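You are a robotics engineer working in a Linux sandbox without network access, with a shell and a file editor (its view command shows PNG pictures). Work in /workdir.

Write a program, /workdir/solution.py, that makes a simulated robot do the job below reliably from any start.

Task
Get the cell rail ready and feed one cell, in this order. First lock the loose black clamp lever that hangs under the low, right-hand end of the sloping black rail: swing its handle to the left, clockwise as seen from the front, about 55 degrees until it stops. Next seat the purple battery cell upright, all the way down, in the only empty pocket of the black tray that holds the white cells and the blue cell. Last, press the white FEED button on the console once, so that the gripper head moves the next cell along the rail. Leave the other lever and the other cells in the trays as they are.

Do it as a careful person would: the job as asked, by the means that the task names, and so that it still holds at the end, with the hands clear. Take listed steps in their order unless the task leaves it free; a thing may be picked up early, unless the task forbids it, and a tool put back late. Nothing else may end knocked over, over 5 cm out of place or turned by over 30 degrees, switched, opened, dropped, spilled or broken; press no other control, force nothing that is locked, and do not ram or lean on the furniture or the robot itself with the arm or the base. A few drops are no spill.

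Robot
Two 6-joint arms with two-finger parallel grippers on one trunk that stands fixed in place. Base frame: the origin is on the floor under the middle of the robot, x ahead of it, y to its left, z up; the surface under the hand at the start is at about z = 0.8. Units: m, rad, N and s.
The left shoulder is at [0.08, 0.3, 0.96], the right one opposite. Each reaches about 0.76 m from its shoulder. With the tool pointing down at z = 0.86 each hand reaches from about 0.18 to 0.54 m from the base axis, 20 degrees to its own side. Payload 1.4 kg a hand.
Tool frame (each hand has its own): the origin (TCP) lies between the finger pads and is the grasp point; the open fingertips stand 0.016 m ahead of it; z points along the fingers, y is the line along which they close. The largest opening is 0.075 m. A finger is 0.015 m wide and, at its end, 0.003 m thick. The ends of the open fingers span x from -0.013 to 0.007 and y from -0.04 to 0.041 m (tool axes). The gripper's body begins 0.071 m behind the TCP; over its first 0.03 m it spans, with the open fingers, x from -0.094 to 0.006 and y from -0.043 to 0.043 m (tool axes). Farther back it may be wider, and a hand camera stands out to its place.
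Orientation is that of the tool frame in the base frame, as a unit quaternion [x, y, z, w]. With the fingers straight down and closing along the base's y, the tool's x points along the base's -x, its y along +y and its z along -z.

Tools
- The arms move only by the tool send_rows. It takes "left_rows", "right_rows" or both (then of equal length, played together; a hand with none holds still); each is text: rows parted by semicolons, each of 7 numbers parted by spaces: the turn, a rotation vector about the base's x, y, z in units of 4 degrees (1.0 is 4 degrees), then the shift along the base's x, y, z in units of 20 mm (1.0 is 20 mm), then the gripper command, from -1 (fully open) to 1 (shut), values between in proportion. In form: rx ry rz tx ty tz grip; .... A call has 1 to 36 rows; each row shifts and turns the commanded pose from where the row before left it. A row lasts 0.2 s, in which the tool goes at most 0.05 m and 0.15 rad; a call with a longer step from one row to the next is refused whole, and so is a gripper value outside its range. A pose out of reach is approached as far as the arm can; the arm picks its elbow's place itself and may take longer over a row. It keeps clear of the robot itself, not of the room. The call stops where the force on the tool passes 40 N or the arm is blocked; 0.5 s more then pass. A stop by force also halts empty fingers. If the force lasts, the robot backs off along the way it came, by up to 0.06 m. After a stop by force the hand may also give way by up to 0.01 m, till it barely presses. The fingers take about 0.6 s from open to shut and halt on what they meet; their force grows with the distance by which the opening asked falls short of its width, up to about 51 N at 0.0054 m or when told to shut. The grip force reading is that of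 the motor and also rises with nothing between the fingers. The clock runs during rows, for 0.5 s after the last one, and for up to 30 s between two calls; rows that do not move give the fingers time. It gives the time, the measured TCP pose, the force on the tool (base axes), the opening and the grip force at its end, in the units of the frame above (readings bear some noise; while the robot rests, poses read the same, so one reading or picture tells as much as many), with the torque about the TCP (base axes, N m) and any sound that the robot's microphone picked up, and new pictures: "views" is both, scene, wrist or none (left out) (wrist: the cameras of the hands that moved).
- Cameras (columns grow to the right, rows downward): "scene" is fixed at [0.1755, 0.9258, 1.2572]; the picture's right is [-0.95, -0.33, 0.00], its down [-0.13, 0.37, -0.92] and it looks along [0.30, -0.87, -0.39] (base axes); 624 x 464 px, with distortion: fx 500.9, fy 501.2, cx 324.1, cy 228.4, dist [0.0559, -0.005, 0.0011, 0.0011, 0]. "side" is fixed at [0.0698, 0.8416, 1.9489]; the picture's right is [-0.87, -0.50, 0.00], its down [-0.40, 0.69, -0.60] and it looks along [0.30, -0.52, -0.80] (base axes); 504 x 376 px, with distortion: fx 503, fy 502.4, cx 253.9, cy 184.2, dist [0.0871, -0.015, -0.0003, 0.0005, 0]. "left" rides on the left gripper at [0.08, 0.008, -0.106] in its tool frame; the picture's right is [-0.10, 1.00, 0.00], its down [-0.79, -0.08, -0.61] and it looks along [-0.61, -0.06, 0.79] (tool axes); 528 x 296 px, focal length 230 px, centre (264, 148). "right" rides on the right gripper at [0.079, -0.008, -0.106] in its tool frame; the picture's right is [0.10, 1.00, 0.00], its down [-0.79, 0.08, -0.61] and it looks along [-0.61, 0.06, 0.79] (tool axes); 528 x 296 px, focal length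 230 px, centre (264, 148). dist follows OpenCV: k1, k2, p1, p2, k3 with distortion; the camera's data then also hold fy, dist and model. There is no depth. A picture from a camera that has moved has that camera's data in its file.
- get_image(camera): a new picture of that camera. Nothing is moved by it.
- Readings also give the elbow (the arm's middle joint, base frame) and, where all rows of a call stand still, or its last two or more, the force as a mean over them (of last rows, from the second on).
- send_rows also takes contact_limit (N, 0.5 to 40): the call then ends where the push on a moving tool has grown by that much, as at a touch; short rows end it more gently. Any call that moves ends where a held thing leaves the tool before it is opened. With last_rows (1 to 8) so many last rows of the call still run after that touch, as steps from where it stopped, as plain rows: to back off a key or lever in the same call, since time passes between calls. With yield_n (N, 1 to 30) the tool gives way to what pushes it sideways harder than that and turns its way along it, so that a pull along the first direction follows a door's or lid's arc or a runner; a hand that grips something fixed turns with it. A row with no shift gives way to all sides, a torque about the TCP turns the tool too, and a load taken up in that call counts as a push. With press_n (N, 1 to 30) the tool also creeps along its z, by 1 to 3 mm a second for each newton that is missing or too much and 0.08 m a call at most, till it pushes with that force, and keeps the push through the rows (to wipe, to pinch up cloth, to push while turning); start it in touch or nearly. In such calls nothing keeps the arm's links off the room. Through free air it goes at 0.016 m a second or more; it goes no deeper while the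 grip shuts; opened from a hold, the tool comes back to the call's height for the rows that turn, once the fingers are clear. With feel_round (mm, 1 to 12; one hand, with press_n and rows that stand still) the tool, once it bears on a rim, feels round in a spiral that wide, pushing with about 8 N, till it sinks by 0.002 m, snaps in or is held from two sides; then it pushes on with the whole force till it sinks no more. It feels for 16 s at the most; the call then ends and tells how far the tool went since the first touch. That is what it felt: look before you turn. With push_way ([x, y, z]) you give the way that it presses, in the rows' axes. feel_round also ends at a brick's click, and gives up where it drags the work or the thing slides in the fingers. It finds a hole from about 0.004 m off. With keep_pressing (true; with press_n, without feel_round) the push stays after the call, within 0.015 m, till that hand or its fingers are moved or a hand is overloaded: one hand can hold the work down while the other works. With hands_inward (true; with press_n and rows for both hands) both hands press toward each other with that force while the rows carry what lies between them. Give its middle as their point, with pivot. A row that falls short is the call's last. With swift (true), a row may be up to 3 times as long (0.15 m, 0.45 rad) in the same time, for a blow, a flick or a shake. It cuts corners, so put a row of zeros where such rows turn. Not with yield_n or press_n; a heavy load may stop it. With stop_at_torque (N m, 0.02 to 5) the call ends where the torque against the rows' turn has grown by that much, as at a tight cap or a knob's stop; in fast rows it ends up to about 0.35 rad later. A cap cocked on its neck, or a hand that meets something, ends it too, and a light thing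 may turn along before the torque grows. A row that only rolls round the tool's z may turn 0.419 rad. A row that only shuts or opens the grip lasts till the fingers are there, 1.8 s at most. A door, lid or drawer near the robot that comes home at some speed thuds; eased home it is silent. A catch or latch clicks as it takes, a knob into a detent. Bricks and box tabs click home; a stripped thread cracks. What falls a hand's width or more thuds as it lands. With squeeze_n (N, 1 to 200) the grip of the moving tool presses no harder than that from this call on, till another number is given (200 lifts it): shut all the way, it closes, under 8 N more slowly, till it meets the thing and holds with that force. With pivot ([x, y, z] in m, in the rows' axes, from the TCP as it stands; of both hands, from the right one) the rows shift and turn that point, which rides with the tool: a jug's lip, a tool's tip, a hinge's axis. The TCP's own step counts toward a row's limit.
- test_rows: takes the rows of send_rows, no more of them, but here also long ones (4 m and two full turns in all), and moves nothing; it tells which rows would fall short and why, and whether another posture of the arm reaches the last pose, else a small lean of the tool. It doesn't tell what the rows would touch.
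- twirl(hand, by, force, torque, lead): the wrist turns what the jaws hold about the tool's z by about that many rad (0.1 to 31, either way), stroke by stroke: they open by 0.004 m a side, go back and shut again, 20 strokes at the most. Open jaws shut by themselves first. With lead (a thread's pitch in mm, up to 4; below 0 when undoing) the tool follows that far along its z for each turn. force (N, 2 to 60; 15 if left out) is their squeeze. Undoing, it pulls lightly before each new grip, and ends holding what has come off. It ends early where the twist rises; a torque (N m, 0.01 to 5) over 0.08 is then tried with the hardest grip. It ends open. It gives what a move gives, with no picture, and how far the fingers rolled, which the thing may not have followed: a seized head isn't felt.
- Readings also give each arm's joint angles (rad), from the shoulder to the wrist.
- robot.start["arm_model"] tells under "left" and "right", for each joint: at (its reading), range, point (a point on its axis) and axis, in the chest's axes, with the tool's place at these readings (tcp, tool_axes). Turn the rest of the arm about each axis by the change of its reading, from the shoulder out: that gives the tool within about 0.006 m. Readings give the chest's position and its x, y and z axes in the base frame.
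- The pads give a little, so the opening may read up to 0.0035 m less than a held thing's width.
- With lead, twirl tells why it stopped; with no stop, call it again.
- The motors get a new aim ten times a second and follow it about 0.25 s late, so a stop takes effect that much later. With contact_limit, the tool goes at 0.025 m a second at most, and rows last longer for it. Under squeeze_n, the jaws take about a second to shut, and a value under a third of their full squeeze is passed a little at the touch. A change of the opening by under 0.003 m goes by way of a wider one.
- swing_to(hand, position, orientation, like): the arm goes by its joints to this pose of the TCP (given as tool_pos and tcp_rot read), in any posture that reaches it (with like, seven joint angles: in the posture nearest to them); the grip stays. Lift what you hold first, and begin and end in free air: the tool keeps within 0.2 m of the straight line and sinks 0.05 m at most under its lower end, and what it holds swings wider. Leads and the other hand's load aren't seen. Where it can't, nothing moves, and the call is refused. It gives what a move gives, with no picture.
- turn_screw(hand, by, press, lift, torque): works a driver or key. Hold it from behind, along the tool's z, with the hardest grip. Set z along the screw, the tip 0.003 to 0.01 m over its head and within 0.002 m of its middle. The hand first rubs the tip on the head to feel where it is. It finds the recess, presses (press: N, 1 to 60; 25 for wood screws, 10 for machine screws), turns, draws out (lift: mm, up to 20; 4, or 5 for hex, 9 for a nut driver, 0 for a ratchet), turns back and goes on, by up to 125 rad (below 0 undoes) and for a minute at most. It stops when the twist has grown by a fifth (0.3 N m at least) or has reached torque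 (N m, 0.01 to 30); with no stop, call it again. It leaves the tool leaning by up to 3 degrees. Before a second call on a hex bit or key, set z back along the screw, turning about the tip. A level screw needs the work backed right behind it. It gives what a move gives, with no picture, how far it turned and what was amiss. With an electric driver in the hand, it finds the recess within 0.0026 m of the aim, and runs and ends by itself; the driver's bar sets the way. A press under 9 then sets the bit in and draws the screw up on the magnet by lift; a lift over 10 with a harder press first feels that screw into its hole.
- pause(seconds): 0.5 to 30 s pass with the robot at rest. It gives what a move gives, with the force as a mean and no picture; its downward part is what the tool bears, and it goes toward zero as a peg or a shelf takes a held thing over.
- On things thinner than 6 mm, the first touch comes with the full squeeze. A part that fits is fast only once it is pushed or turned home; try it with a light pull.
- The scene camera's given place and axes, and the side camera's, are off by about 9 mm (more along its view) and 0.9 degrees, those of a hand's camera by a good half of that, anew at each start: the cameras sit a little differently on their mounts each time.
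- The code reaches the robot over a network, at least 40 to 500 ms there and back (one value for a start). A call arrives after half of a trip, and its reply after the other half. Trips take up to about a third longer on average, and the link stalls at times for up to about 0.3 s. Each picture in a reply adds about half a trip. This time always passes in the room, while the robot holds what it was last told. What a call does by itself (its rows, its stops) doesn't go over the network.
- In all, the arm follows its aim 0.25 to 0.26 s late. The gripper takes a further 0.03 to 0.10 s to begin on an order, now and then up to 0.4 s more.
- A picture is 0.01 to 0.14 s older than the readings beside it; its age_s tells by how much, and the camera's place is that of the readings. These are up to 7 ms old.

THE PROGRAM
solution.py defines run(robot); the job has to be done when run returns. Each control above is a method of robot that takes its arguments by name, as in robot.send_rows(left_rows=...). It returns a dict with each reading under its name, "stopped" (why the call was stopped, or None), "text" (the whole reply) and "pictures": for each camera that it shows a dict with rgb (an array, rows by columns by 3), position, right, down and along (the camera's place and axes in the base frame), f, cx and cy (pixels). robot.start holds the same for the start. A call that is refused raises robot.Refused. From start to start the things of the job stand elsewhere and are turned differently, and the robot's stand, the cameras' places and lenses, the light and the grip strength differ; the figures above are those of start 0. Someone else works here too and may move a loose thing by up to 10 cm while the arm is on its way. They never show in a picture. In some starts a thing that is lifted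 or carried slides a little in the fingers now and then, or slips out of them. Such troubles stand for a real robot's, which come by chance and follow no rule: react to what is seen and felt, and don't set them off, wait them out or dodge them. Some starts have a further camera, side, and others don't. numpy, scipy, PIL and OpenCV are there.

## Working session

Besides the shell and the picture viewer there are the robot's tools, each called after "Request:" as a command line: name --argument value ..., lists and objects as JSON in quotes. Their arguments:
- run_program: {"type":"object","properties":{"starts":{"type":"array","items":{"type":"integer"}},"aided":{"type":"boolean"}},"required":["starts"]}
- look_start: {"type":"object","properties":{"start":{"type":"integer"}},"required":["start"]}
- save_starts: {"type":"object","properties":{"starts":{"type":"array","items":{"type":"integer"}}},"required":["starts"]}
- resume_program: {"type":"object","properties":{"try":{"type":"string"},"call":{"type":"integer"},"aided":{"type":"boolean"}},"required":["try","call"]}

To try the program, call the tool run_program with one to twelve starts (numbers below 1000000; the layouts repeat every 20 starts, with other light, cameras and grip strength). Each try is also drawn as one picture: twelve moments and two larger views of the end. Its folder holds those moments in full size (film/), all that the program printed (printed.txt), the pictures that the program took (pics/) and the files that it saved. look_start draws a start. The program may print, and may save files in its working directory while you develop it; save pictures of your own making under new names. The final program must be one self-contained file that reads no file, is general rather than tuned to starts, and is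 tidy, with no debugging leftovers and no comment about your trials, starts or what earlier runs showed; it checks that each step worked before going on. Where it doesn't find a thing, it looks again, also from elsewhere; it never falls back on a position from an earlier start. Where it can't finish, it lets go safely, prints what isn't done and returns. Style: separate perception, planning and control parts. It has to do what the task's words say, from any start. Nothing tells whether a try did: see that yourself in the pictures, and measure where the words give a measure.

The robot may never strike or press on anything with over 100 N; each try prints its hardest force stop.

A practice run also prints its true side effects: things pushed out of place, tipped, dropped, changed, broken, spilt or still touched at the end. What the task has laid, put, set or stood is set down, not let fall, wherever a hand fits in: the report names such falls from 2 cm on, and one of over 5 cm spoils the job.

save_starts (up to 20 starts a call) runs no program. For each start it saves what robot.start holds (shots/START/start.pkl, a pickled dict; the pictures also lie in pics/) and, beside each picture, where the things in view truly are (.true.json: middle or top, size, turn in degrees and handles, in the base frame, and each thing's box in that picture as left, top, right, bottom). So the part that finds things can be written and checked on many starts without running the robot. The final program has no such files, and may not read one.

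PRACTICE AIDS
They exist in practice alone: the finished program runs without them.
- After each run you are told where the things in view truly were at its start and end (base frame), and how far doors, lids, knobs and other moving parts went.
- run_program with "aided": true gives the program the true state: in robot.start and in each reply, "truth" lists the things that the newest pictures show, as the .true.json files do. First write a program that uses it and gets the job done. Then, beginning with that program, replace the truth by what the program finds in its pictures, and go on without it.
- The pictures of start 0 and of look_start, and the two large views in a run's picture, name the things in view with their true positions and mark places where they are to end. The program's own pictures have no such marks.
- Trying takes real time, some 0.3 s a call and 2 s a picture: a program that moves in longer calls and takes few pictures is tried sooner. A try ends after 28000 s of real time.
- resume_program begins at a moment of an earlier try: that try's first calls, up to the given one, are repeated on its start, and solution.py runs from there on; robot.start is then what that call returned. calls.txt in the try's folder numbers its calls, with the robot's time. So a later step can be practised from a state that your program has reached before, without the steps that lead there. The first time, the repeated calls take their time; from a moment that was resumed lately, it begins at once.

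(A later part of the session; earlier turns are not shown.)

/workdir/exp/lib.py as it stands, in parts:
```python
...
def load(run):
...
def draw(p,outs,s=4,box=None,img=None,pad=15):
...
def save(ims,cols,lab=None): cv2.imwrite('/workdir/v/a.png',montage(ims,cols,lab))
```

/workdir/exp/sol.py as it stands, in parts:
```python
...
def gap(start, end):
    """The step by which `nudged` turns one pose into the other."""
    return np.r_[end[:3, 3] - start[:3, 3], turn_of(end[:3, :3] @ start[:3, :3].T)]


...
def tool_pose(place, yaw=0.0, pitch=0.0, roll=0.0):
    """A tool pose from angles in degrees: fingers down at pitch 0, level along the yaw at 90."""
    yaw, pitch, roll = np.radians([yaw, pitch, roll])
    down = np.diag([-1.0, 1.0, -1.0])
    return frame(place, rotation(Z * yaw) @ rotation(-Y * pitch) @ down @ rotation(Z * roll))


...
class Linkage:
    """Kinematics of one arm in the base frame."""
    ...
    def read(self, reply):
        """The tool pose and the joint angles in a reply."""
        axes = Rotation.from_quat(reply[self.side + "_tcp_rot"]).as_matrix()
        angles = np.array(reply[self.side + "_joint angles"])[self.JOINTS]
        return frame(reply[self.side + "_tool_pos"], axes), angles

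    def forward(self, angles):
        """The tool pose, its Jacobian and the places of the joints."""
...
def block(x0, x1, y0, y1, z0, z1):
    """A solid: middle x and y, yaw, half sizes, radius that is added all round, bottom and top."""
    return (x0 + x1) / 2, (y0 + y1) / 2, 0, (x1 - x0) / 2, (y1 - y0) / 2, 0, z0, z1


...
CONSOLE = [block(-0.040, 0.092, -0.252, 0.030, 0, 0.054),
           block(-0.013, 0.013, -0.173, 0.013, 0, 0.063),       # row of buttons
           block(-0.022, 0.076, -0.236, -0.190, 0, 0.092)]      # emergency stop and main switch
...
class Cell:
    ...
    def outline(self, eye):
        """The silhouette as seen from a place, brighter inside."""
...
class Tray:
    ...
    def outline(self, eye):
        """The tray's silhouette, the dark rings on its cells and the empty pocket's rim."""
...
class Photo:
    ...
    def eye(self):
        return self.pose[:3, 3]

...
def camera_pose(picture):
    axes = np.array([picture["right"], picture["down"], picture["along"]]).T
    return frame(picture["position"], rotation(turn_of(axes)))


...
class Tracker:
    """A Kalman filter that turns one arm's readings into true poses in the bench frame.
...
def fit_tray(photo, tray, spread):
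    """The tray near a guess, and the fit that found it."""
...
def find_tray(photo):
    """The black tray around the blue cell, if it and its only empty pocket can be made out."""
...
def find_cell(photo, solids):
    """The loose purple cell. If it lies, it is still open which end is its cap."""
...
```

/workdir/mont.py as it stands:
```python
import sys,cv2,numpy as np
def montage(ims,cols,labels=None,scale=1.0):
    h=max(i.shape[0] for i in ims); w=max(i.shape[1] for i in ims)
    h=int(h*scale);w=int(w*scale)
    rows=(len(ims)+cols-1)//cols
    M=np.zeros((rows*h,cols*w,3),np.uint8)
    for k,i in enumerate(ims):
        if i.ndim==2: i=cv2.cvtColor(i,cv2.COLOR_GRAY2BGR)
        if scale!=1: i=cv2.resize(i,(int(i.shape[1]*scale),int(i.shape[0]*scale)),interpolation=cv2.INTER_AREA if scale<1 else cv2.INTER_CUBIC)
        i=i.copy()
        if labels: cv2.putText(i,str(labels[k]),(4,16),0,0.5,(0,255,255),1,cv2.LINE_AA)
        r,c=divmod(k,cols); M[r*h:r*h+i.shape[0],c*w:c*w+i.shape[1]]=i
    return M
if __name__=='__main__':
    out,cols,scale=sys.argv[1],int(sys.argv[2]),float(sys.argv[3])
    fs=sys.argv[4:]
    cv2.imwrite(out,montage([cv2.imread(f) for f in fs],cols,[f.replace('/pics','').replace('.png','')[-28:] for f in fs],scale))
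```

```bash
cd /workdir/exp; cat > t10.py <<'P'
from lib import *
runs=sys.argv[1:];A=[];b=[];N=len(runs)
for k,run in enumerate(runs):
    L=pickle.load(open(f'/workdir/runs/{run}/log.pkl','rb'));h=L[-1]['hand'];K=Linkage(L[0],h);P0=K.read(L[0])[0];print(run,P0[:3,3]*1e3,gap(tool_pose([0,0,0]),P0)[3:]*1e3)
    for r in L[1:]:
        if 'lag' not in r or 'move' not in r['who'] or r['hand']!=h: continue
        P,J,pts=K.forward(r['q']);Ji=inv(J)@np.block([[np.eye(3),np.zeros((3,3))],[np.zeros((3,3)),P[:3,:3]@P0[:3,:3].T]])
        rad=lambda p:norm((p-pts[0])[:2])
        g=[0,rad(pts[3])*.6+rad(pts[2])*.4*np.sign(r['q'][1])-.25,rad(pts[3])-rad(pts[2])*np.sign(r['q'][1])-.2,rad(P[:3,3])-rad(pts[3])-.05,0,0]
        for j in range(6):
            if abs(r['drag'][j])<1: continue
            a=np.zeros(6*N+24);a[6*k:6*k+6]=Ji[j];a[6*N+4*j:6*N+4*j+4]=1,r['drag'][j],g[j]*10,g[j]*10*r['drag'][j];A.append(np.r_[a,j]);b.append(r['lag'][j])
A=np.array(A);jj=A[:,-1];A=A[:,:-1];b=np.array(b);x=solve(A.T@A+.05*np.eye(A.shape[1]),A.T@b)
print(x[:6*N].reshape(N,6)*1e3);print(x[6*N:].reshape(6,4)*1e3);print([round((b-A@x)[jj==j].std()*1e3,1) for j in range(6)])
P
python3 t10.py 011_start4 011_start12 011_start33; python3 - <<'P'
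from lib import *
ims=[]
P=load('011_start4')
for i in(15,16):
    p=P[i];p.dbg=None;t=find_tray(p);print(i,t,p.dbg and (p.dbg[1].hits,p.dbg[1].shown,p.dbg[2]*100));ims.append(draw(p,[p.dbg[0].outline(p.eye)] if p.dbg else [p.tray.outline(p.eye)],3,box=(170,0,370,140)))
P=load('011_start33')
for i,p in P.items():
    if 'locate_cell' in p.who and i<20: p.dbg=None;c=find_cell(p,CONSOLE);print(i,p.dbg,p.who[:4]);ims.append(draw(p,[c.outline(p.eye)] if c else [],1,box=(0,0,528,296)))
    if 'deliver' in p.who and 'travel' in p.who and 'set_down' not in p.who:
        t,f=fit_tray(p,p.tray,.002);print(i,f.hits,f.shown);ims.append(draw(p,[t.outline(p.eye)],2,box=(150,0,450,210)))
save(ims,3)
P
```

```text
011_start4 [ 398.8 -300.   885.6] [  6. -10.   6.]
011_start12 [ 398.2 -298.9  884.4] [ 0. -6.  8.]
011_start33 [ 397.2 -300.3  885.6] [ 8. -4.  2.]
[[-0.1 -0.7 -1.1  1.5  3.1  7.6]
 [-0.6 -0.2 -0.5  2.3  1.7  7.1]
 [ 0.5 -0.3 -1.  -0.9  0.2  4.7]]
[[ 0.   2.4  0.   0. ]
 [-3.6 11.8 -0.4  3. ]
 [-2.4  8.2 -1.  -3.5]
 [-1.5  5.6 -0.9  0.4]
 [-0.   3.3  0.   0. ]
 [ 5.6  4.2  0.   0. ]]
[np.float64(1.6), np.float64(3.0), np.float64(6.5), np.float64(6.6), np.float64(2.6), np.float64(2.2)]Traceback (most recent call last):
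  File "<stdin>", line 5, in <module>
KeyError: 15
```

View /workdir/v/a.png

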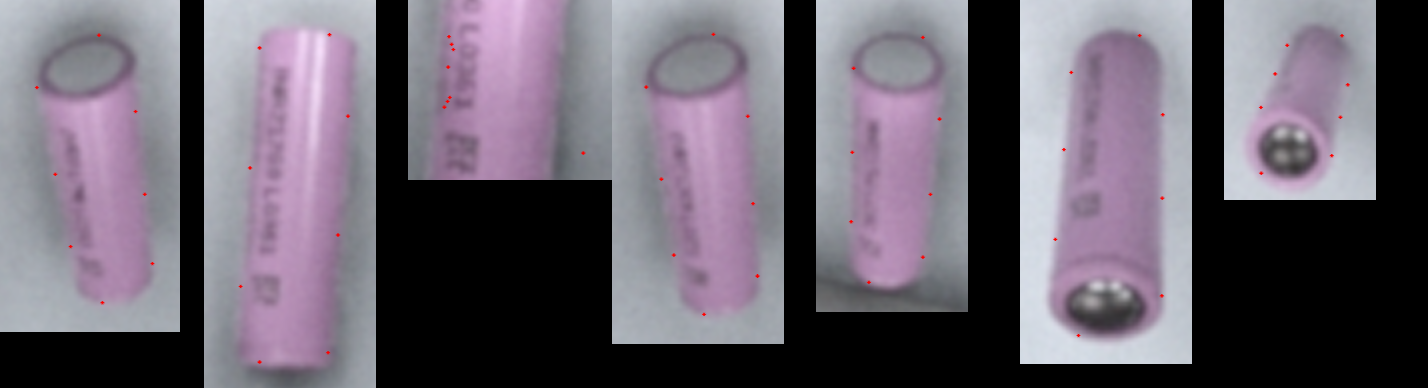

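```bash
cd /workdir/exp; python3 - <<'P'
from lib import *
np.set_printoptions(precision=2)
for run in('011_start4','011_start33'):
    L=pickle.load(open(f'/workdir/runs/{run}/log.pkl','rb'));K=Linkage(L[0],'right');t=Tracker(K,L[0]);E=[]
    for r in L:
        if 'right' not in r['pictures']: continue
        P,q=K.read(r);F=K.forward(q)[0];C=camera_pose(r['pictures']['right'])@inv(t.stated_mount)
        E.append([gap(np.eye(4),inv(a)@b) for a,b in((F,P),(F,C),(P,C))])
    E=np.array(E)*1e3;print(np.c_[E.mean(0),E.std(0)])
np.set_printoptions(precision=1)
ims=[]
P=load('011_start4')
for i in(16,):
    p=P[i];p.dbg=None;t=find_tray(p);print(i,t,p.dbg and (p.dbg[1].hits,p.dbg[1].shown,p.dbg[2]*100));ims.append(draw(p,[p.dbg[0].outline(p.eye)] if p.dbg else [p.tray.outline(p.eye)],3,box=(170,0,370,140)))
P=load('011_start33')
for i,p in P.items():
    if 'locate_cell' in p.who and i<20: p.dbg=None;c=find_cell(p,CONSOLE);print(i,p.dbg,p.who[:4]);ims.append(draw(p,[c.outline(p.eye)] if c else [],1,box=(0,0,528,296)))
    if 'deliver' in p.who and 'travel' in p.who and 'set_down' not in p.who:
        t,f=fit_tray(p,p.tray,.002);print(i,f.hits,f.shown);ims.append(draw(p,[t.outline(p.eye)],2,box=(150,0,450,210)))
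save(ims,3)
P
```

```text
[[ 0.19 -0.    0.02 -0.09  0.34 -0.01  0.31  0.31  0.21  1.31  1.33  1.18]
 [ 0.36 -0.34  0.09 -1.84  0.04 -1.23  0.37  0.34  0.22  0.89  1.09  0.67]
 [ 0.17 -0.34  0.07 -1.75 -0.3  -1.22  0.22  0.31  0.14  1.    0.8   0.76]]
[[ 0.07 -0.08 -0.09 -0.29  0.23 -0.19  0.27  0.28  0.22  1.08  1.32  0.67]
 [ 0.41  0.17 -0.4  -2.22 -0.33 -1.56  0.28  0.3   0.22  0.73  0.86  0.73]
 [ 0.34  0.25 -0.3  -1.94 -0.55 -1.37  0.19  0.19  0.15  1.12  0.95  0.61]]
16 None (np.int64(33), np.int64(89), array([-22.8,   8.9,  10.2,  26.9,  -2.2,  16.4,  17.8,  14.6], dtype=float32))
17 [(44, 48, 0.84), (45, 48, 0.89)] ['press', 'move', 'travel', 'look_at']
18 [(46, 48, 0.94), (27, 48, 0.66)] ['press', 'move', 'travel', 'look_at']
19 [(45, 48, 0.85), (36, 48, 0.79)] ['press', 'move', 'travel', 'look_at']
27 31 74
50 61 74
```

View /workdir/v/a.png

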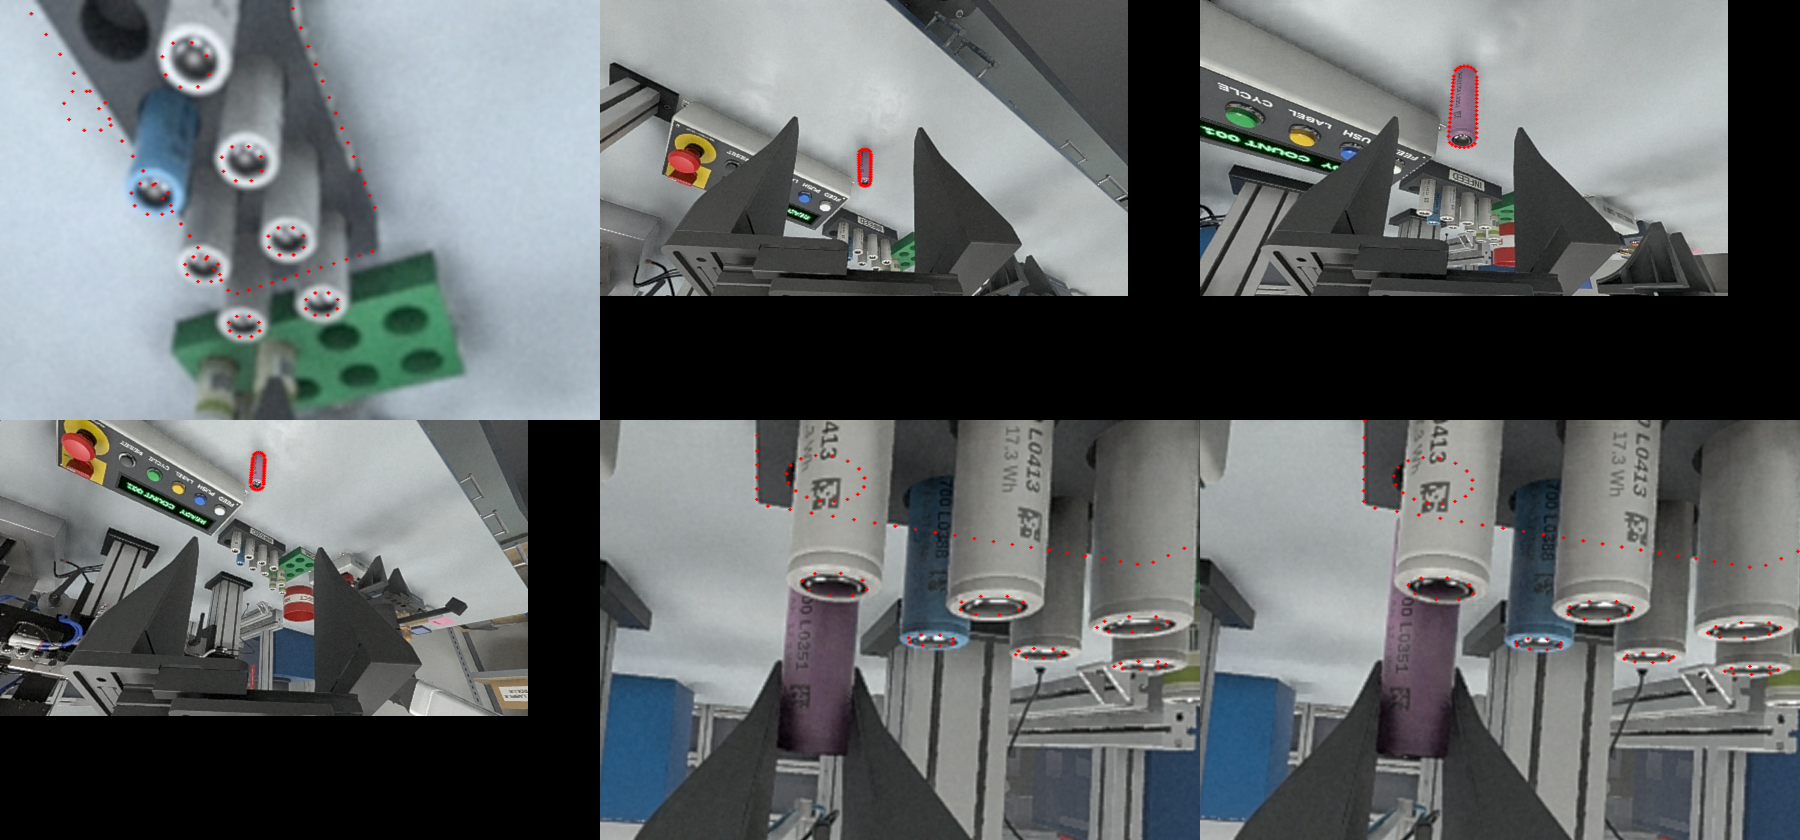

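```bash
cd /workdir && ls && wc -l src/*.py exp/*.py && cat build.sh && cat src/a_geometry.py src/b_shapes.py
```

```text
build.sh
ed.py
exp
lst.py
lst2.py
mont.py
pics
runs
shots
solution.py
src
start0
v
zoom.py
   145 src/a_geometry.py
   229 src/b_shapes.py
   277 src/c_photo.py
   144 src/d_things.py
   161 src/e_planning.py
   101 src/f_control.py
   333 src/g_job.py
    33 exp/ba.py
    63 exp/base.py
    31 exp/e1.py
    44 exp/e2.py
    46 exp/e3.py
    31 exp/e4.py
     7 exp/e5.py
    19 exp/err.py
    72 exp/fing.py
    11 exp/lag.py
    28 exp/lib.py
    30 exp/log.py
    19 exp/man.py
    11 exp/show.py
  1434 exp/sol.py
    14 exp/t1.py
    14 exp/t10.py
    10 exp/t2.py
    21 exp/t3.py
     7 exp/t4.py
    27 exp/t5.py
    24 exp/t6.py
    13 exp/t7.py
     9 exp/t8.py
     8 exp/t9.py
    25 exp/tri.py
    98 exp/trk.py
    42 exp/vis.py
    12 exp/z.py
  3593 total
#!/bin/bash
# usage: build.sh out [extra...]
out=$1; shift
python3 - "$out" "$@" <<'P'
import sys,glob
parts=[open(f).read().strip('\n') for f in sorted(glob.glob('/workdir/src/*.py'))+sys.argv[2:]]
open(sys.argv[1],'w').write('\n\n\n'.join(parts)+'\n')
P
"""Lock the rail's clamp lever, seat the purple cell in the black tray, then press FEED once.

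Places are given in the bench frame: its origin lies on the table under the FEED button, x points
from the console's front to the rail, y to the left and z up. The hand camera finds that frame and
keeps track of it, which also makes up for the errors of the arm's own readings.

Parts: geometry, shapes, perception, planning, control, and the job that ties them together.
"""
from dataclasses import dataclass, replace
from itertools import product

import cv2
import numpy as np
from numpy.linalg import inv, norm, solve
from scipy.spatial.transform import Rotation


class Trouble(Exception):
    """A step cannot be finished."""


class Setback(Trouble):
    """An attempt has failed, but a new one may begin."""


# ======================================================================================
# Geometry
# ======================================================================================

X, Y, Z = np.eye(3)


def unit(v):
    return v / np.maximum(norm(v, axis=-1, keepdims=True), 1e-12)


def rotation(vector):
    return Rotation.from_rotvec(vector).as_matrix()


def turn_of(matrix):
    return Rotation.from_matrix(matrix).as_rotvec()


def frame(place=(0, 0, 0), axes=np.eye(3)):
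    pose = np.eye(4)
    pose[:3, :3], pose[:3, 3] = axes, place
    return pose


def motion(step):
    """The pose for a shift followed by a rotation vector."""
    return frame(step[:3], rotation(step[3:6]))


def flat(x, y, yaw):
    return frame((x, y, 0), rotation(Z * yaw))


def shifted(pose, by):
    return frame(pose[:3, 3] + by, pose[:3, :3])


def nudged(pose, step):
    """The pose shifted, and turned about its own origin, along the outer axes."""
    return frame(pose[:3, 3] + step[:3], rotation(step[3:]) @ pose[:3, :3])


def gap(start, end):
    """The step by which `nudged` turns one pose into the other."""
    return np.r_[end[:3, 3] - start[:3, 3], turn_of(end[:3, :3] @ start[:3, :3].T)]


def path_through(poses, stride, turn):
    """Poses along straight legs, at most a stride and a turn apart, without the first one."""
    path = []
    for start, end in zip(poses, poses[1:]):
        step = gap(start, end)
        count = int(max(norm(step[:3]) / stride, norm(step[3:]) / turn)) + 1
        path += [nudged(start, step * (k + 1) / count) for k in range(count)]
    return path


def carry(pose, points):
    return points @ pose[:3, :3].T + pose[:3, 3]


def tool_pose(place, yaw=0.0, pitch=0.0, roll=0.0):
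    """A tool pose from angles in degrees: fingers down at pitch 0, level along the yaw at 90."""
    yaw, pitch, roll = np.radians([yaw, pitch, roll])
    down = np.diag([-1.0, 1.0, -1.0])
    return frame(place, rotation(Z * yaw) @ rotation(-Y * pitch) @ down @ rotation(Z * roll))


def bearing(v):
    return np.degrees(np.arctan2(v[1], v[0]))


def slopes(function, at):
    """A function's value and its numerical Jacobian."""
    value = function(at)
    return value, np.array([(function(at + 1e-6 * e) - value) / 1e-6 for e in np.eye(len(at))]).T


class Linkage:
    """Kinematics of one arm in the base frame."""

    JOINTS = [0, 1, 3, 4, 5, 6]

    def __init__(self, start, side):
        model = start["arm_model"][side]
        chest = frame(start["chest position"], np.array(start["chest axes"]).T)
        self.side = side
        self.home = np.array(model["at"])[self.JOINTS]
        self.low, self.high = np.array(model["range"])[self.JOINTS].T
        self.points = carry(chest, np.array(model["point"])[self.JOINTS])
        self.axes = unit(np.array(model["axis"])[self.JOINTS] @ chest[:3, :3].T)
        self.tool = chest @ frame(model["tcp"], rotation(turn_of(np.array(model["tool_axes"]).T)))

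    def read(self, reply):
        """The tool pose and the joint angles in a reply."""
        axes = Rotation.from_quat(reply[self.side + "_tcp_rot"]).as_matrix()
        angles = np.array(reply[self.side + "_joint angles"])[self.JOINTS]
        return frame(reply[self.side + "_tool_pos"], axes), angles

    def forward(self, angles):
        """The tool pose, its Jacobian and the places of the joints."""
        pose, axes, points = np.eye(4), np.empty((6, 3)), np.empty((6, 3))
        for i, turn in enumerate(rotation(self.axes * (angles - self.home)[:, None])):
            axes[i], points[i] = pose[:3, :3] @ self.axes[i], carry(pose, self.points[i])
            pose = pose @ frame(self.points[i] - turn @ self.points[i], turn)
        pose = pose @ self.tool
        return pose, np.vstack([np.cross(axes, pose[:3, 3] - points).T, axes.T]), points

    def inverse(self, pose, seed):
        """Joint angles for a tool pose, and whether they reach it."""
        angles, weight = seed.copy(), np.array([1, 1, 1, 0.2, 0.2, 0.2])
        for _ in range(30):
            now, jacobian, _ = self.forward(angles)
            error, jacobian = gap(now, pose) * weight, jacobian * weight[:, None]
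            if norm(error) < 2e-5:
                break
            step = solve(jacobian.T @ jacobian + 1e-5 * np.eye(6), jacobian.T @ error)
            angles = np.clip(angles + step * min(1, 0.4 / abs(step).max()), self.low, self.high)
        return angles, norm(error) < 3e-4
# ======================================================================================
# Shapes
#
# An outline is an array of point pairs. Each pair is a sample on an edge and a point just
# beyond it along that edge; the darker side is on the right for one who looks along the edge.
# ======================================================================================

CELL_RADIUS, CELL_LENGTH, CAP_RADIUS = 0.0103, 0.070, 0.0074
TRAY_HALF, TRAY_TOP, TRAY_FLOOR, POCKET_RADIUS = np.array([0.0405, 0.0785]), 0.026, 0.003, 0.0124
POCKETS = np.array([(x, y, 0) for x in (-0.019, 0.019) for y in (-0.057, -0.019, 0.019, 0.057)])
BUTTON_TOP, BUTTON_PITCH, BUTTON_RADIUS = 0.0607, 0.040, 0.0085
LEVER_PIVOT = np.array([0.279, -0.192, 0.197])
LEVER_LOOSE, LEVER_LOCKED = -38.0, 17.0     # degrees from straight down, toward the left

# Corners of a finger: tool x, distance outward from its pad, tool z.
FINGER = np.array([(5.9, 0.36, 15.6), (6.4, 2.74, 14.8), (6.75, 7.35, -12.2), (7.2, 20.6, -45.1),
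                   (-5.9, -0.2, 13.8), (-38.7, 1.27, -24.1), (7, 25, -60), (-20, 30, -72),
                   (-90, 0, -70), (0, 0, -72)]) / 1000

# Points spread over the gripper's body, the wrist and the camera, in tool axes.
HAND_BULK = np.array([*product((-94, -60, -27, 6), (-46, 0, 46), (-71, -110)),
                      *product((-135, -70, -5), (-40, 40), (-160, -230)),
                      *((x, y, z) for x, z in ((70, -113), (90, -98), (105, -118), (85, -133))
                        for y in (-23, 0, 23))]) / 1000


def line(start, end, count):
    start, end = np.array(start, float), np.array(end, float)
    points = start + (np.arange(count)[:, None] + 0.5) / count * (end - start)
    return np.stack([points, points + 1e-4 * unit(end - start)], 1)


def arc(centre, radius, start, end, count):
    """A level arc: brighter inside if it runs counter-clockwise as seen from above."""
    angles = np.linspace(start, end, count)[:, None] + [0, 0.01 * np.sign(end - start)]
    return centre + radius * np.stack([np.cos(angles), np.sin(angles), 0 * angles], -1)


def dark_plate(x0, x1, y0, y1, z, counts):
    """The front, left, back and right edges of a dark level rectangle."""
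    corners = [(x0, y0, z), (x0, y1, z), (x1, y1, z), (x1, y0, z), (x0, y0, z)]
    return [line(a, b, count) for a, b, count in zip(corners, corners[1:], counts)]


def finger_corners(side, opening):
    return (FINGER + Y * opening / 2) * [1, side, 1]


def finger_outline(opening):
    parts = []
    for side in (-1, 1):
        corners = finger_corners(side, opening)
        for a, b, count in ((0, 1, 3), (1, 2, 11), (2, 3, 11), (4, 0, 5), (5, 4, 12)):
            parts.append(line(*corners[[a, b][::side]], count)[1:-1])
    return np.vstack(parts)


def finger_body(opening):
    """Points spread over the fingers, in tool axes."""
    return np.vstack([np.linspace(*finger_corners(side, opening)[edge], 7)
                      for side in (-1, 1) for edge in ([1, 2], [2, 3], [4, 5], [0, 9])])


def machine_outline(eye):
    """Edges of the console and of the rail's two pillars as seen from a place."""
    front, left, back, right = dark_plate(-0.035, 0.0872, -0.2469, 0.0249, 0.0517, (24, 12, 24, 12))
    parts = [front, left, back[:18], right[6:]]
    parts += dark_plate(0.0374, 0.071, -0.1628, 0.0069, 0.0534, (16, 5, 16, 5))
    parts.append(arc((0, -0.2128, 0.0531), 0.0268, 0.5 * np.pi, 1.4 * np.pi, 9))
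    parts.append(line((0.079, -0.1853, 0.0517), (0.034, -0.1853, 0.0517), 5))
    parts.append(line((-0.0344, -0.351, 0), (-0.0344, -0.291, 0), 6))
    for y in -BUTTON_PITCH * np.arange(4):
        away = np.arctan2(y - eye[1], -eye[0])
        parts.append(arc((0, y, BUTTON_TOP + 0.0004), BUTTON_RADIUS, away - 1, away + 1, 5))
    foot, face, step = 0.2839, 0.3075, 0.016
    for y, height in ((-0.102, 0.21), (0.218, 0.15)):
        y0, y1 = y - 0.0616, y + 0.0616
        z0, z1 = step * (eye[1] > y0), step * (eye[1] < y1)
        parts += [line((foot, y0, 0), (foot, y1, 0), 12),
                  line((foot + 0.03, y0, z0), (foot, y0, z0), 3),
                  line((foot, y1, z1), (foot + 0.03, y1, z1), 3),
                  line((face, y + 0.014, step), (face, y - 0.014, step), 4)]
        for slot in (y - 0.02, y + 0.02):
            parts += [line((face, slot + 0.0036, 0.02), (face, slot + 0.0036, height), 9),
                      line((face, slot - 0.0036, height), (face, slot - 0.0036, 0.02), 9)]
    return np.vstack(parts)


def lever_point(angle, radius):
    """A point on the handle's middle line; the handle flares toward the front."""
    return LEVER_PIVOT + rotation(X * np.radians(angle)) @ [0.013 - 0.28 * radius, 0, -radius]


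def lever_outline(angle):
    root, tip = lever_point(angle, 0.012), lever_point(angle, 0.064)
    side = rotation(X * np.radians(angle)) @ -Y
    return np.vstack([line(root + 0.0062 * side, tip + 0.0048 * side, 14),
                      line(tip - 0.0048 * side, root - 0.0062 * side, 14)])


def block(x0, x1, y0, y1, z0, z1):
    """A solid: middle x and y, yaw, half sizes, radius that is added all round, bottom and top."""
    return (x0 + x1) / 2, (y0 + y1) / 2, 0, (x1 - x0) / 2, (y1 - y0) / 2, 0, z0, z1


def post(x, y, radius, top):
    return x, y, 0, 0, 0, radius, 0, top


def distance_to(solids, points):
    """The distance of each point from the nearest solid, negative inside."""
    x, y, yaw, half_x, half_y, radius, bottom, top = np.array(solids).T
    dx, dy, z = points[..., :1] - x, points[..., 1:2] - y, points[..., 2:]
    u = abs(dx * np.cos(yaw) + dy * np.sin(yaw)) - half_x
    v = abs(dy * np.cos(yaw) - dx * np.sin(yaw)) - half_y

    def corner(a, b):
        return np.hypot(np.maximum(a, 0), np.maximum(b, 0)) + np.minimum(np.maximum(a, b), 0)

    return corner(corner(u, v) - radius, np.maximum(bottom - z, z - top)).min(-1)


def in_sight(solids, eye, points):
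    """Which points no nearby solid hides from the eye."""
    rays = points[:, None] + np.arange(0.004, 0.16, 0.003)[:, None] * unit(eye - points)[:, None]
    return distance_to(solids, rays).min(1) > -0.0003


CONSOLE = [block(-0.040, 0.092, -0.252, 0.030, 0, 0.054),
           block(-0.013, 0.013, -0.173, 0.013, 0, 0.063),       # row of buttons
           block(-0.022, 0.076, -0.236, -0.190, 0, 0.092)]      # emergency stop and main switch
MACHINE = CONSOLE + [block(-0.036, 0.050, -0.353, -0.269, 0, 0.012),        # pusher's foot,
                     block(-0.026, 0.030, -0.334, -0.288, 0, 0.232),        # pillar
                     block(-0.045, 0.300, -0.360, -0.265, 0.230, 0.300),    # and beam
                     block(0.283, 0.450, -0.700, 0.290, 0, 0.230),          # pillars, labeller
                     block(0.262, 0.450, -0.300, 0.290, 0.140, 0.450),      # rail and levers
                     block(0.150, 0.262, 0.020, 0.045, 0.305, 0.330)]       # sensor arm


@dataclass(frozen=True)
class Cell:
    """A cell by the middle of its bottom and the direction to its cap."""

    foot: np.ndarray
    axis: np.ndarray

    def at(self, height):
        return self.foot + height * self.axis

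    @property
    def middle(self):
        return self.at(CELL_LENGTH / 2)

    @property
    def stands(self):
        return abs(self.axis[2]) > 0.95

    def flipped(self):
        return Cell(self.at(CELL_LENGTH), -self.axis)

    def carried(self, pose):
        return Cell(carry(pose, self.foot), pose[:3, :3] @ self.axis)

    def frame(self, side):
        """A frame at the foot, with z along the cell and y as near to a direction as can be."""
        across = unit(np.cross(side, self.axis))
        return frame(self.foot, np.array([across, np.cross(self.axis, across), self.axis]).T)

    def ring(self, height, radius, count):
        pose = self.frame(np.eye(3)[abs(self.axis).argmin()])
        return carry(pose, arc(height * Z, radius, 0, 2 * np.pi, count + 1)[1:, 0])

    def body(self):
        return np.vstack([self.ring(height, CELL_RADIUS, 8) for height in (0, 0.025, 0.05)])

    def varied(self, step):
        axis = rotation(step[3:]) @ self.axis
        return Cell(self.middle + step[:3] - axis * CELL_LENGTH / 2, axis)

    def outline(self, eye):
        """The silhouette as seen from a place, brighter inside."""
        level = (eye - self.foot) @ self.axis
        toward = eye - self.at(level)
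        edge = np.arccos(CELL_RADIUS / max(norm(toward), 1.1 * CELL_RADIUS))
        over = 2 * np.pi * (level > CELL_LENGTH)
        under = 2 * np.pi * (level < 0)
        path = np.vstack([line((edge, 0), (edge, CELL_LENGTH), 16),
                          line((edge, CELL_LENGTH), (over - edge, CELL_LENGTH), 10)[1:-1],
                          line((-edge, CELL_LENGTH), (-edge, 0), 16),
                          line((-edge, 0), (edge - under, 0), 10)[1:-1]])
        angle, height, toward = path[..., :1], path[..., 1:], unit(toward)
        around = np.cos(angle) * toward + np.sin(angle) * np.cross(self.axis, toward)
        return self.at(height) + CELL_RADIUS * around


@dataclass(frozen=True)
class Tray:
    """The black tray by x, y and yaw, and the number of its empty pocket."""

    place: np.ndarray
    empty: int = -1

    @property
    def pockets(self):
        return carry(flat(*self.place), POCKETS)

    @property
    def filled(self):
        return [pocket for number, pocket in enumerate(self.pockets) if number != self.empty]

    @property
    def seat(self):
        return self.pockets[self.empty] + TRAY_FLOOR * Z

    def solids(self):
        return [(*self.place, *TRAY_HALF, 0, 0, TRAY_TOP)] + [
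            post(x, y, CELL_RADIUS, TRAY_FLOOR + CELL_LENGTH) for x, y, _ in self.filled]

    def outline(self, eye):
        """The tray's silhouette, the dark rings on its cells and the empty pocket's rim."""
        pose = flat(*self.place)
        (x, y), (eye_x, eye_y, _) = TRAY_HALF, carry(inv(pose), eye)
        faces_eye = eye_x < -x, eye_y > y, eye_x > x, eye_y < -y
        sides = dark_plate(-x, x, -y, y, 0, (20, 12, 20, 12))
        parts = [side + (0 if near else TRAY_TOP) * Z for side, near in zip(sides, faces_eye)]
        cap = arc((TRAY_FLOOR + CELL_LENGTH) * Z, CAP_RADIUS, 1.75 * np.pi, 0, 8)
        rim = arc(TRAY_TOP * Z, POCKET_RADIUS, 1.875 * np.pi, 0, 16)
        parts += [(rim if number == self.empty else cap) + at for number, at in enumerate(POCKETS)]
        return carry(pose, np.vstack(parts))
```

```bash
cd /workdir && cat src/c_photo.py
```

```text
# ======================================================================================
# Perception
# ======================================================================================

def sample(image, pixels, how=cv2.INTER_LINEAR):
    pixels = np.clip(pixels, -99, 9999).astype(np.float32)
    grid = pixels.reshape(len(pixels), -1, 2)
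    return cv2.remap(image, grid[..., 0], grid[..., 1], how,
                     borderMode=cv2.BORDER_REPLICATE).reshape(pixels.shape[:-1] + image.shape[2:])


class Photo:
    """A hand camera's picture, with its colour cast taken out. Points are in camera axes."""

    def __init__(self, picture):
        rgb = np.asarray(picture["rgb"], np.float32)
        grey = rgb.mean(2)
        low, high = np.percentile(grey, [65, 92])
        white = np.median(rgb[(grey >= low) & (grey <= high)], 0)
        rgb = rgb * (170 / np.maximum(white, 1)).astype(np.float32)
        self.focal, self.centre = picture["f"], np.array([picture["cx"], picture["cy"]]) - 0.5
        self.light = (rgb.max(2) + rgb.mean(2)) / 2
        self.colour = rgb
        self.red, self.green, self.blue = cv2.split(cv2.GaussianBlur(rgb, (0, 0), 1.0) + 6)
        self.purple = (np.minimum(self.red, self.blue) - self.green) / (self.green + 25)
        self.covered = np.zeros(grey.shape, np.uint8)
        self.pose, self.anchored = np.eye(4), False

    @property
    def eye(self):
        return self.pose[:3, 3]

    def project(self, points):
        return points[..., :2] / np.maximum(points[..., 2:], 1e-3) * self.focal + self.centre

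    def spot(self, pixel, height):
        """The place at a given height that a pixel shows, in the frame of `pose`."""
        ray = self.pose[:3, :3] @ np.r_[(pixel - self.centre) / self.focal, 1]
        return self.eye + ray * (height - self.eye[2]) / min(ray[2], -1e-3)

    def hull(self, pixels, border=0):
        """A mask of the convex hull of pixels."""
        corners = cv2.convexHull(np.clip(pixels, -3000, 3000).round().astype(np.int32))
        mask = cv2.fillConvexPoly(np.zeros_like(self.covered), corners, 1)
        return cv2.polylines(mask, [corners], True, 1, max(2 * border, 1))

    def cover(self, points):
        """Leave out the part of the picture behind a convex body."""
        self.covered = self.covered | self.hull(self.project(points), 3)

    def shows(self, pixels, margin=3):
        rows, columns = self.covered.shape
        inside = ((pixels > margin) & (pixels < [columns - 1 - margin, rows - 1 - margin])).all(-1)
        return inside & (sample(self.covered, pixels, cv2.INTER_NEAREST) == 0)

    def trace(self, outline):
        """An outline's pixels and their normals toward the brighter side."""
        pixels = self.project(outline)
        along = unit(pixels[..., 1, :] - pixels[..., 0, :])
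        return pixels[..., 0, :], along[..., ::-1] * [1, -1]

    def brightening(self, strips):
        """How steeply the brightness rises along strips of half-pixel steps."""
        profile = sample(self.light, strips, cv2.INTER_CUBIC).mean(2)
        return profile[:, 6:-4] - profile[:, 4:-6]

    def purpling(self, strips):
        """How sharply the colour changes along such strips where they turn purple."""
        profile = sample(self.colour, strips, cv2.INTER_CUBIC).mean(2)
        purple = np.clip(sample(self.purple, strips).mean(2), 0, 0.2)
        turning = np.clip(purple[:, 10:] - purple[:, :-10] + 0.015, 0, 0.1) / 0.1
        return norm(profile[:, 6:-4] - profile[:, 4:-6], axis=2) * turning

    def match(self, outlines):
        """How well each of several placings of an outline lies on edges."""
        smooth = np.log(cv2.GaussianBlur(self.light, (0, 0), 1.5) + 20)
        across, down = cv2.Sobel(smooth, -1, 1, 0) / 8, cv2.Sobel(smooth, -1, 0, 1) / 8
        scale = np.hypot(across, down) + 0.04
        pixels, normals = self.trace(outlines)
        rise = (sample(across / scale, pixels) * normals[..., 0]
                + sample(down / scale, pixels) * normals[..., 1])
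        return (np.maximum(rise, 0) ** 2 * self.shows(pixels)).sum(-1)

    def blobs(self, mask, least):
        """The pixel lists of a mask's patches, largest first."""
        count, labels, stats, _ = cv2.connectedComponentsWithStats(
            (mask & (self.covered == 0)).astype(np.uint8))
        order = sorted(range(1, count), key=lambda i: -stats[i, cv2.CC_STAT_AREA])
        return [np.argwhere(labels == i)[:, ::-1] for i in order[:25]
                if stats[i, cv2.CC_STAT_AREA] >= least]


def snap(edges, pixels, normals, reach):
    """The strongest edge near each pixel along its normal, and whether there is one."""
    steps = np.arange(-reach - 3, reach + 3.01, 0.5)
    rays = pixels[:, None] + steps[:, None] * normals[:, None]
    beside = (normals[:, ::-1] * [1, -1])[:, None]
    rise, steps = edges(np.stack([rays - beside, rays, rays + beside], 2)), steps[5:-5]
    best = np.argmax((rise * (1 - 0.3 * (steps / reach) ** 2))[:, 1:-1], 1) + 1
    before, peak, after = (rise[np.arange(len(best)), best + k] for k in (-1, 0, 1))
    shift = np.clip(0.5 * (before - after) / np.minimum(before - 2 * peak + after, -1e-6), -1, 1)
    glare = 0.11        # bright areas bleed into dark ones by about this many pixels
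    found = pixels + (steps[best] + 0.5 * shift + glare)[:, None] * normals
    return found, (peak > 4) & (peak >= before) & (peak >= after)


@dataclass
class Fit:
    values: np.ndarray
    covariance: np.ndarray
    shown: int
    hits: int

    @property
    def share(self):
        return self.hits / max(self.shown, 1)


def fit_outline(photo, edges, outline_at, covariance, start=None, reaches=(4, 3, 2, 2), noise=0.5):
    """Fit parameters, expected at zero with a covariance, so that their outline lies on edges."""
    prior = information = inv(covariance)
    values = np.zeros(len(prior)) if start is None else np.array(start, float)
    for reach in reaches:
        pixels, normals = photo.trace(outline_at(values))
        found, good = snap(edges, pixels, normals, reach)
        shown = photo.shows(pixels)
        good &= shown

        def misses(trial):
            return ((photo.project(outline_at(trial)[good, 0]) - found[good]) * normals[good]).sum(1)

        for _ in range(3):
            miss, jacobian = slopes(misses, values)
            weighted = jacobian.T / (1 + (miss / (0.6 * noise * reach)) ** 2) ** 2 / noise ** 2
            information = weighted @ jacobian + prior
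            values = values - solve(information, weighted @ miss + prior @ values)
    return Fit(values, inv(information), shown.sum(), (abs(misses(values)) < 1.6 * noise).sum())


def camera_pose(picture):
    axes = np.array([picture["right"], picture["down"], picture["along"]]).T
    return frame(picture["position"], rotation(turn_of(axes)))


def find_mount(picture, stated, opening):
    """The camera's true pose on the tool, from where the open fingers are in its picture."""
    photo, outline = Photo(picture), carry(inv(stated), finger_outline(opening))
    across, along = np.arange(-0.012, 0.0121, 0.0015), np.arange(-0.021, 0.0211, 0.003)
    shifts = np.array(list(product(across, across, along)))
    best = shifts[photo.match(outline - shifts[:, None, None]).argmax()]
    fit = fit_outline(photo, photo.brightening, lambda step: carry(inv(motion(step)), outline),
                      np.diag([0.003, 0.003, 0.006, 0.006, 0.006, 0.006]) ** 2, np.r_[best, 0, 0, 0])
    return stated @ motion(fit.values) if fit.share > 0.6 else None


def find_buttons(photo, table):
    """Rough poses of the bench frame, from rows of a blue, a yellow and a green button."""
    red, green, blue = photo.red, photo.green, photo.blue
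    masks = ((blue > 1.35 * red) & (blue > 1.15 * green) & (blue > 80),
             (red > 1.4 * blue) & (green > 1.25 * blue) & (red > green) & (red > 100),
             (green > 1.25 * red) & (green > 1.15 * blue) & (green > 80))
    places = [[photo.spot(blob.mean(0), table + BUTTON_TOP) for blob in photo.blobs(mask, 12)]
              for mask in masks]
    rows = []
    for first, middle, last in product(*places):
        stretch = abs(np.log(norm(first - last) / (2 * BUTTON_PITCH) + 1e-9))
        bend = norm(first + last - 2 * middle) / BUTTON_PITCH
        if stretch < 0.3 and bend < 0.25:
            left = unit(first - last)
            origin = middle + 2 * BUTTON_PITCH * left - BUTTON_TOP * Z
            rows.append((stretch + bend, frame(origin, np.array([np.cross(left, Z), left, Z]).T)))
    return [pose for _, pose in sorted(rows, key=lambda row: row[0])[:3]]


class Tracker:
    """A Kalman filter that turns one arm's readings into true poses in the bench frame.

    Its state holds corrections of the base's pose, of the joints' zeros and scales, and of the
    tool's pose on the wrist. Each picture of the machine improves them.
    """

    SPREAD = np.r_[0.04, 0.04, 0.02, 0.01, 0.01, 0.12, [0.01] * 3, [0.03] * 3, [0.004] * 6,
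                   [0.001] * 3, [0.005] * 3]
    PLAY = 0.002        # rad of backlash in each joint

    def __init__(self, linkage, start):
        self.linkage, self.side = linkage, linkage.side
        self.stated_mount = inv(linkage.read(start)[0]) @ camera_pose(start["pictures"][self.side])
        self.mount = None
        self.base, self.found = np.eye(4), False
        self.state, self.covariance = np.zeros(24), np.diag(self.SPREAD ** 2)
        self.calibrate(start)

    def calibrate(self, reply):
        if self.mount is None:
            self.mount = find_mount(reply["pictures"][self.side], self.stated_mount,
                                    reply[self.side + "_width"])
        return self.mount is not None

    def true_pose(self, read, angles, state=None):
        state = self.state if state is None else state
        bent = angles + state[6:12] + state[12:18] * (angles - self.linkage.home)
        bend = self.linkage.forward(bent)[0] @ inv(self.linkage.forward(angles)[0])
        return motion(state[:6]) @ self.base @ bend @ read @ motion(state[18:])

    def angles_for(self, pose, seed):
        """The joint readings at which the tool truly has a pose, and whether it gets there."""
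        state, home = self.state, self.linkage.home
        aim = inv(self.stand) @ pose @ inv(motion(state[18:]))
        bent, reached = self.linkage.inverse(aim, seed)
        return home + (bent - home - state[6:12]) / (1 + state[12:18]), reached

    @property
    def stand(self):
        """The pose of the robot's base."""
        return motion(self.state[:6]) @ self.base

    def torques(self, angles, push):
        """The joint torques that give a force and a torque at the tool."""
        return self.linkage.forward(angles)[1].T @ (push.reshape(2, 3) @ self.stand[:3, :3]).ravel()

    def develop(self, reply):
        """A reply's photo at its expected pose, with the gripper left out."""
        photo = Photo(reply["pictures"][self.side])
        to_camera = inv(self.mount)
        for side in (-1, 1):
            corners = carry(to_camera, finger_corners(side, reply[self.side + "_width"]))
            photo.cover(corners[[0, 1, 2, 4, 5]])
            photo.cover(corners[[2, 3, 5, 6, 7, 8, 9]])
        body = np.array(list(product((-0.094, 0.006), (-0.045, 0.045), (-0.062, -0.09))))
        photo.cover(carry(to_camera, body))
        photo.pose = self._camera(reply, self.state)
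        return photo

    def _camera(self, reply, state):
        read = camera_pose(reply["pictures"][self.side]) @ inv(self.stated_mount)
        return self.true_pose(read, self.linkage.read(reply)[1], state) @ self.mount

    def search(self, reply, table):
        """Look for the console in a reply's picture; tells whether the bench frame is now known."""
        if self.calibrate(reply):
            for bench in find_buttons(self.develop(reply), table):
                self.base = inv(bench)
                if self.update(reply, self.develop(reply), least=100):
                    self.found = True
                    return True
                self.base = np.eye(4)
        return False

    def update(self, reply, photo, least=12):
        """Correct the photo's pose and the filter by the machine's edges, if enough are seen."""
        expected = photo.pose
        _, effect = slopes(lambda s: gap(np.eye(4), inv(expected) @ self._camera(reply, s)), self.state)
        play = self.PLAY * effect[:, 6:12]
        spread = (effect @ self.covariance @ effect.T + play @ play.T
                  + np.diag([3e-4] * 3 + [7e-4] * 3) ** 2)
        outline = carry(inv(expected), machine_outline(photo.eye))

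        def fitted(part, start, reaches):
            return fit_outline(photo, photo.brightening, lambda step: carry(inv(motion(step)), part),
                               spread, start, reaches)

        fit = fitted(outline, None, (5, 3, 2, 2))
        if fit.share < 0.75:
            console = outline[carry(expected, outline)[:, 0, 0] < 0.1]
            rough = fitted(console, None, (12, 9, 7, 5, 3, 2))
            starts = np.random.default_rng(0).multivariate_normal(rough.values, 4 * rough.covariance, 500)
            scores = photo.match(np.array([carry(inv(motion(start)), outline) for start in starts]))
            fit = max(fit, fitted(outline, starts[scores.argmax()], (5, 3, 2, 2)), key=lambda f: f.hits)
        self.fit=fit; self.spread=spread
        if fit.hits < least or fit.share < 0.55 or fit.values @ solve(spread, fit.values) > 50:
            return False
        gain = self.covariance @ effect.T @ inv(spread)
        self.state = self.state + gain @ fit.values
        self.covariance = self.covariance - gain @ (spread - fit.covariance) @ gain.T
        photo.pose, photo.anchored = expected @ motion(fit.values), True
        return True
```

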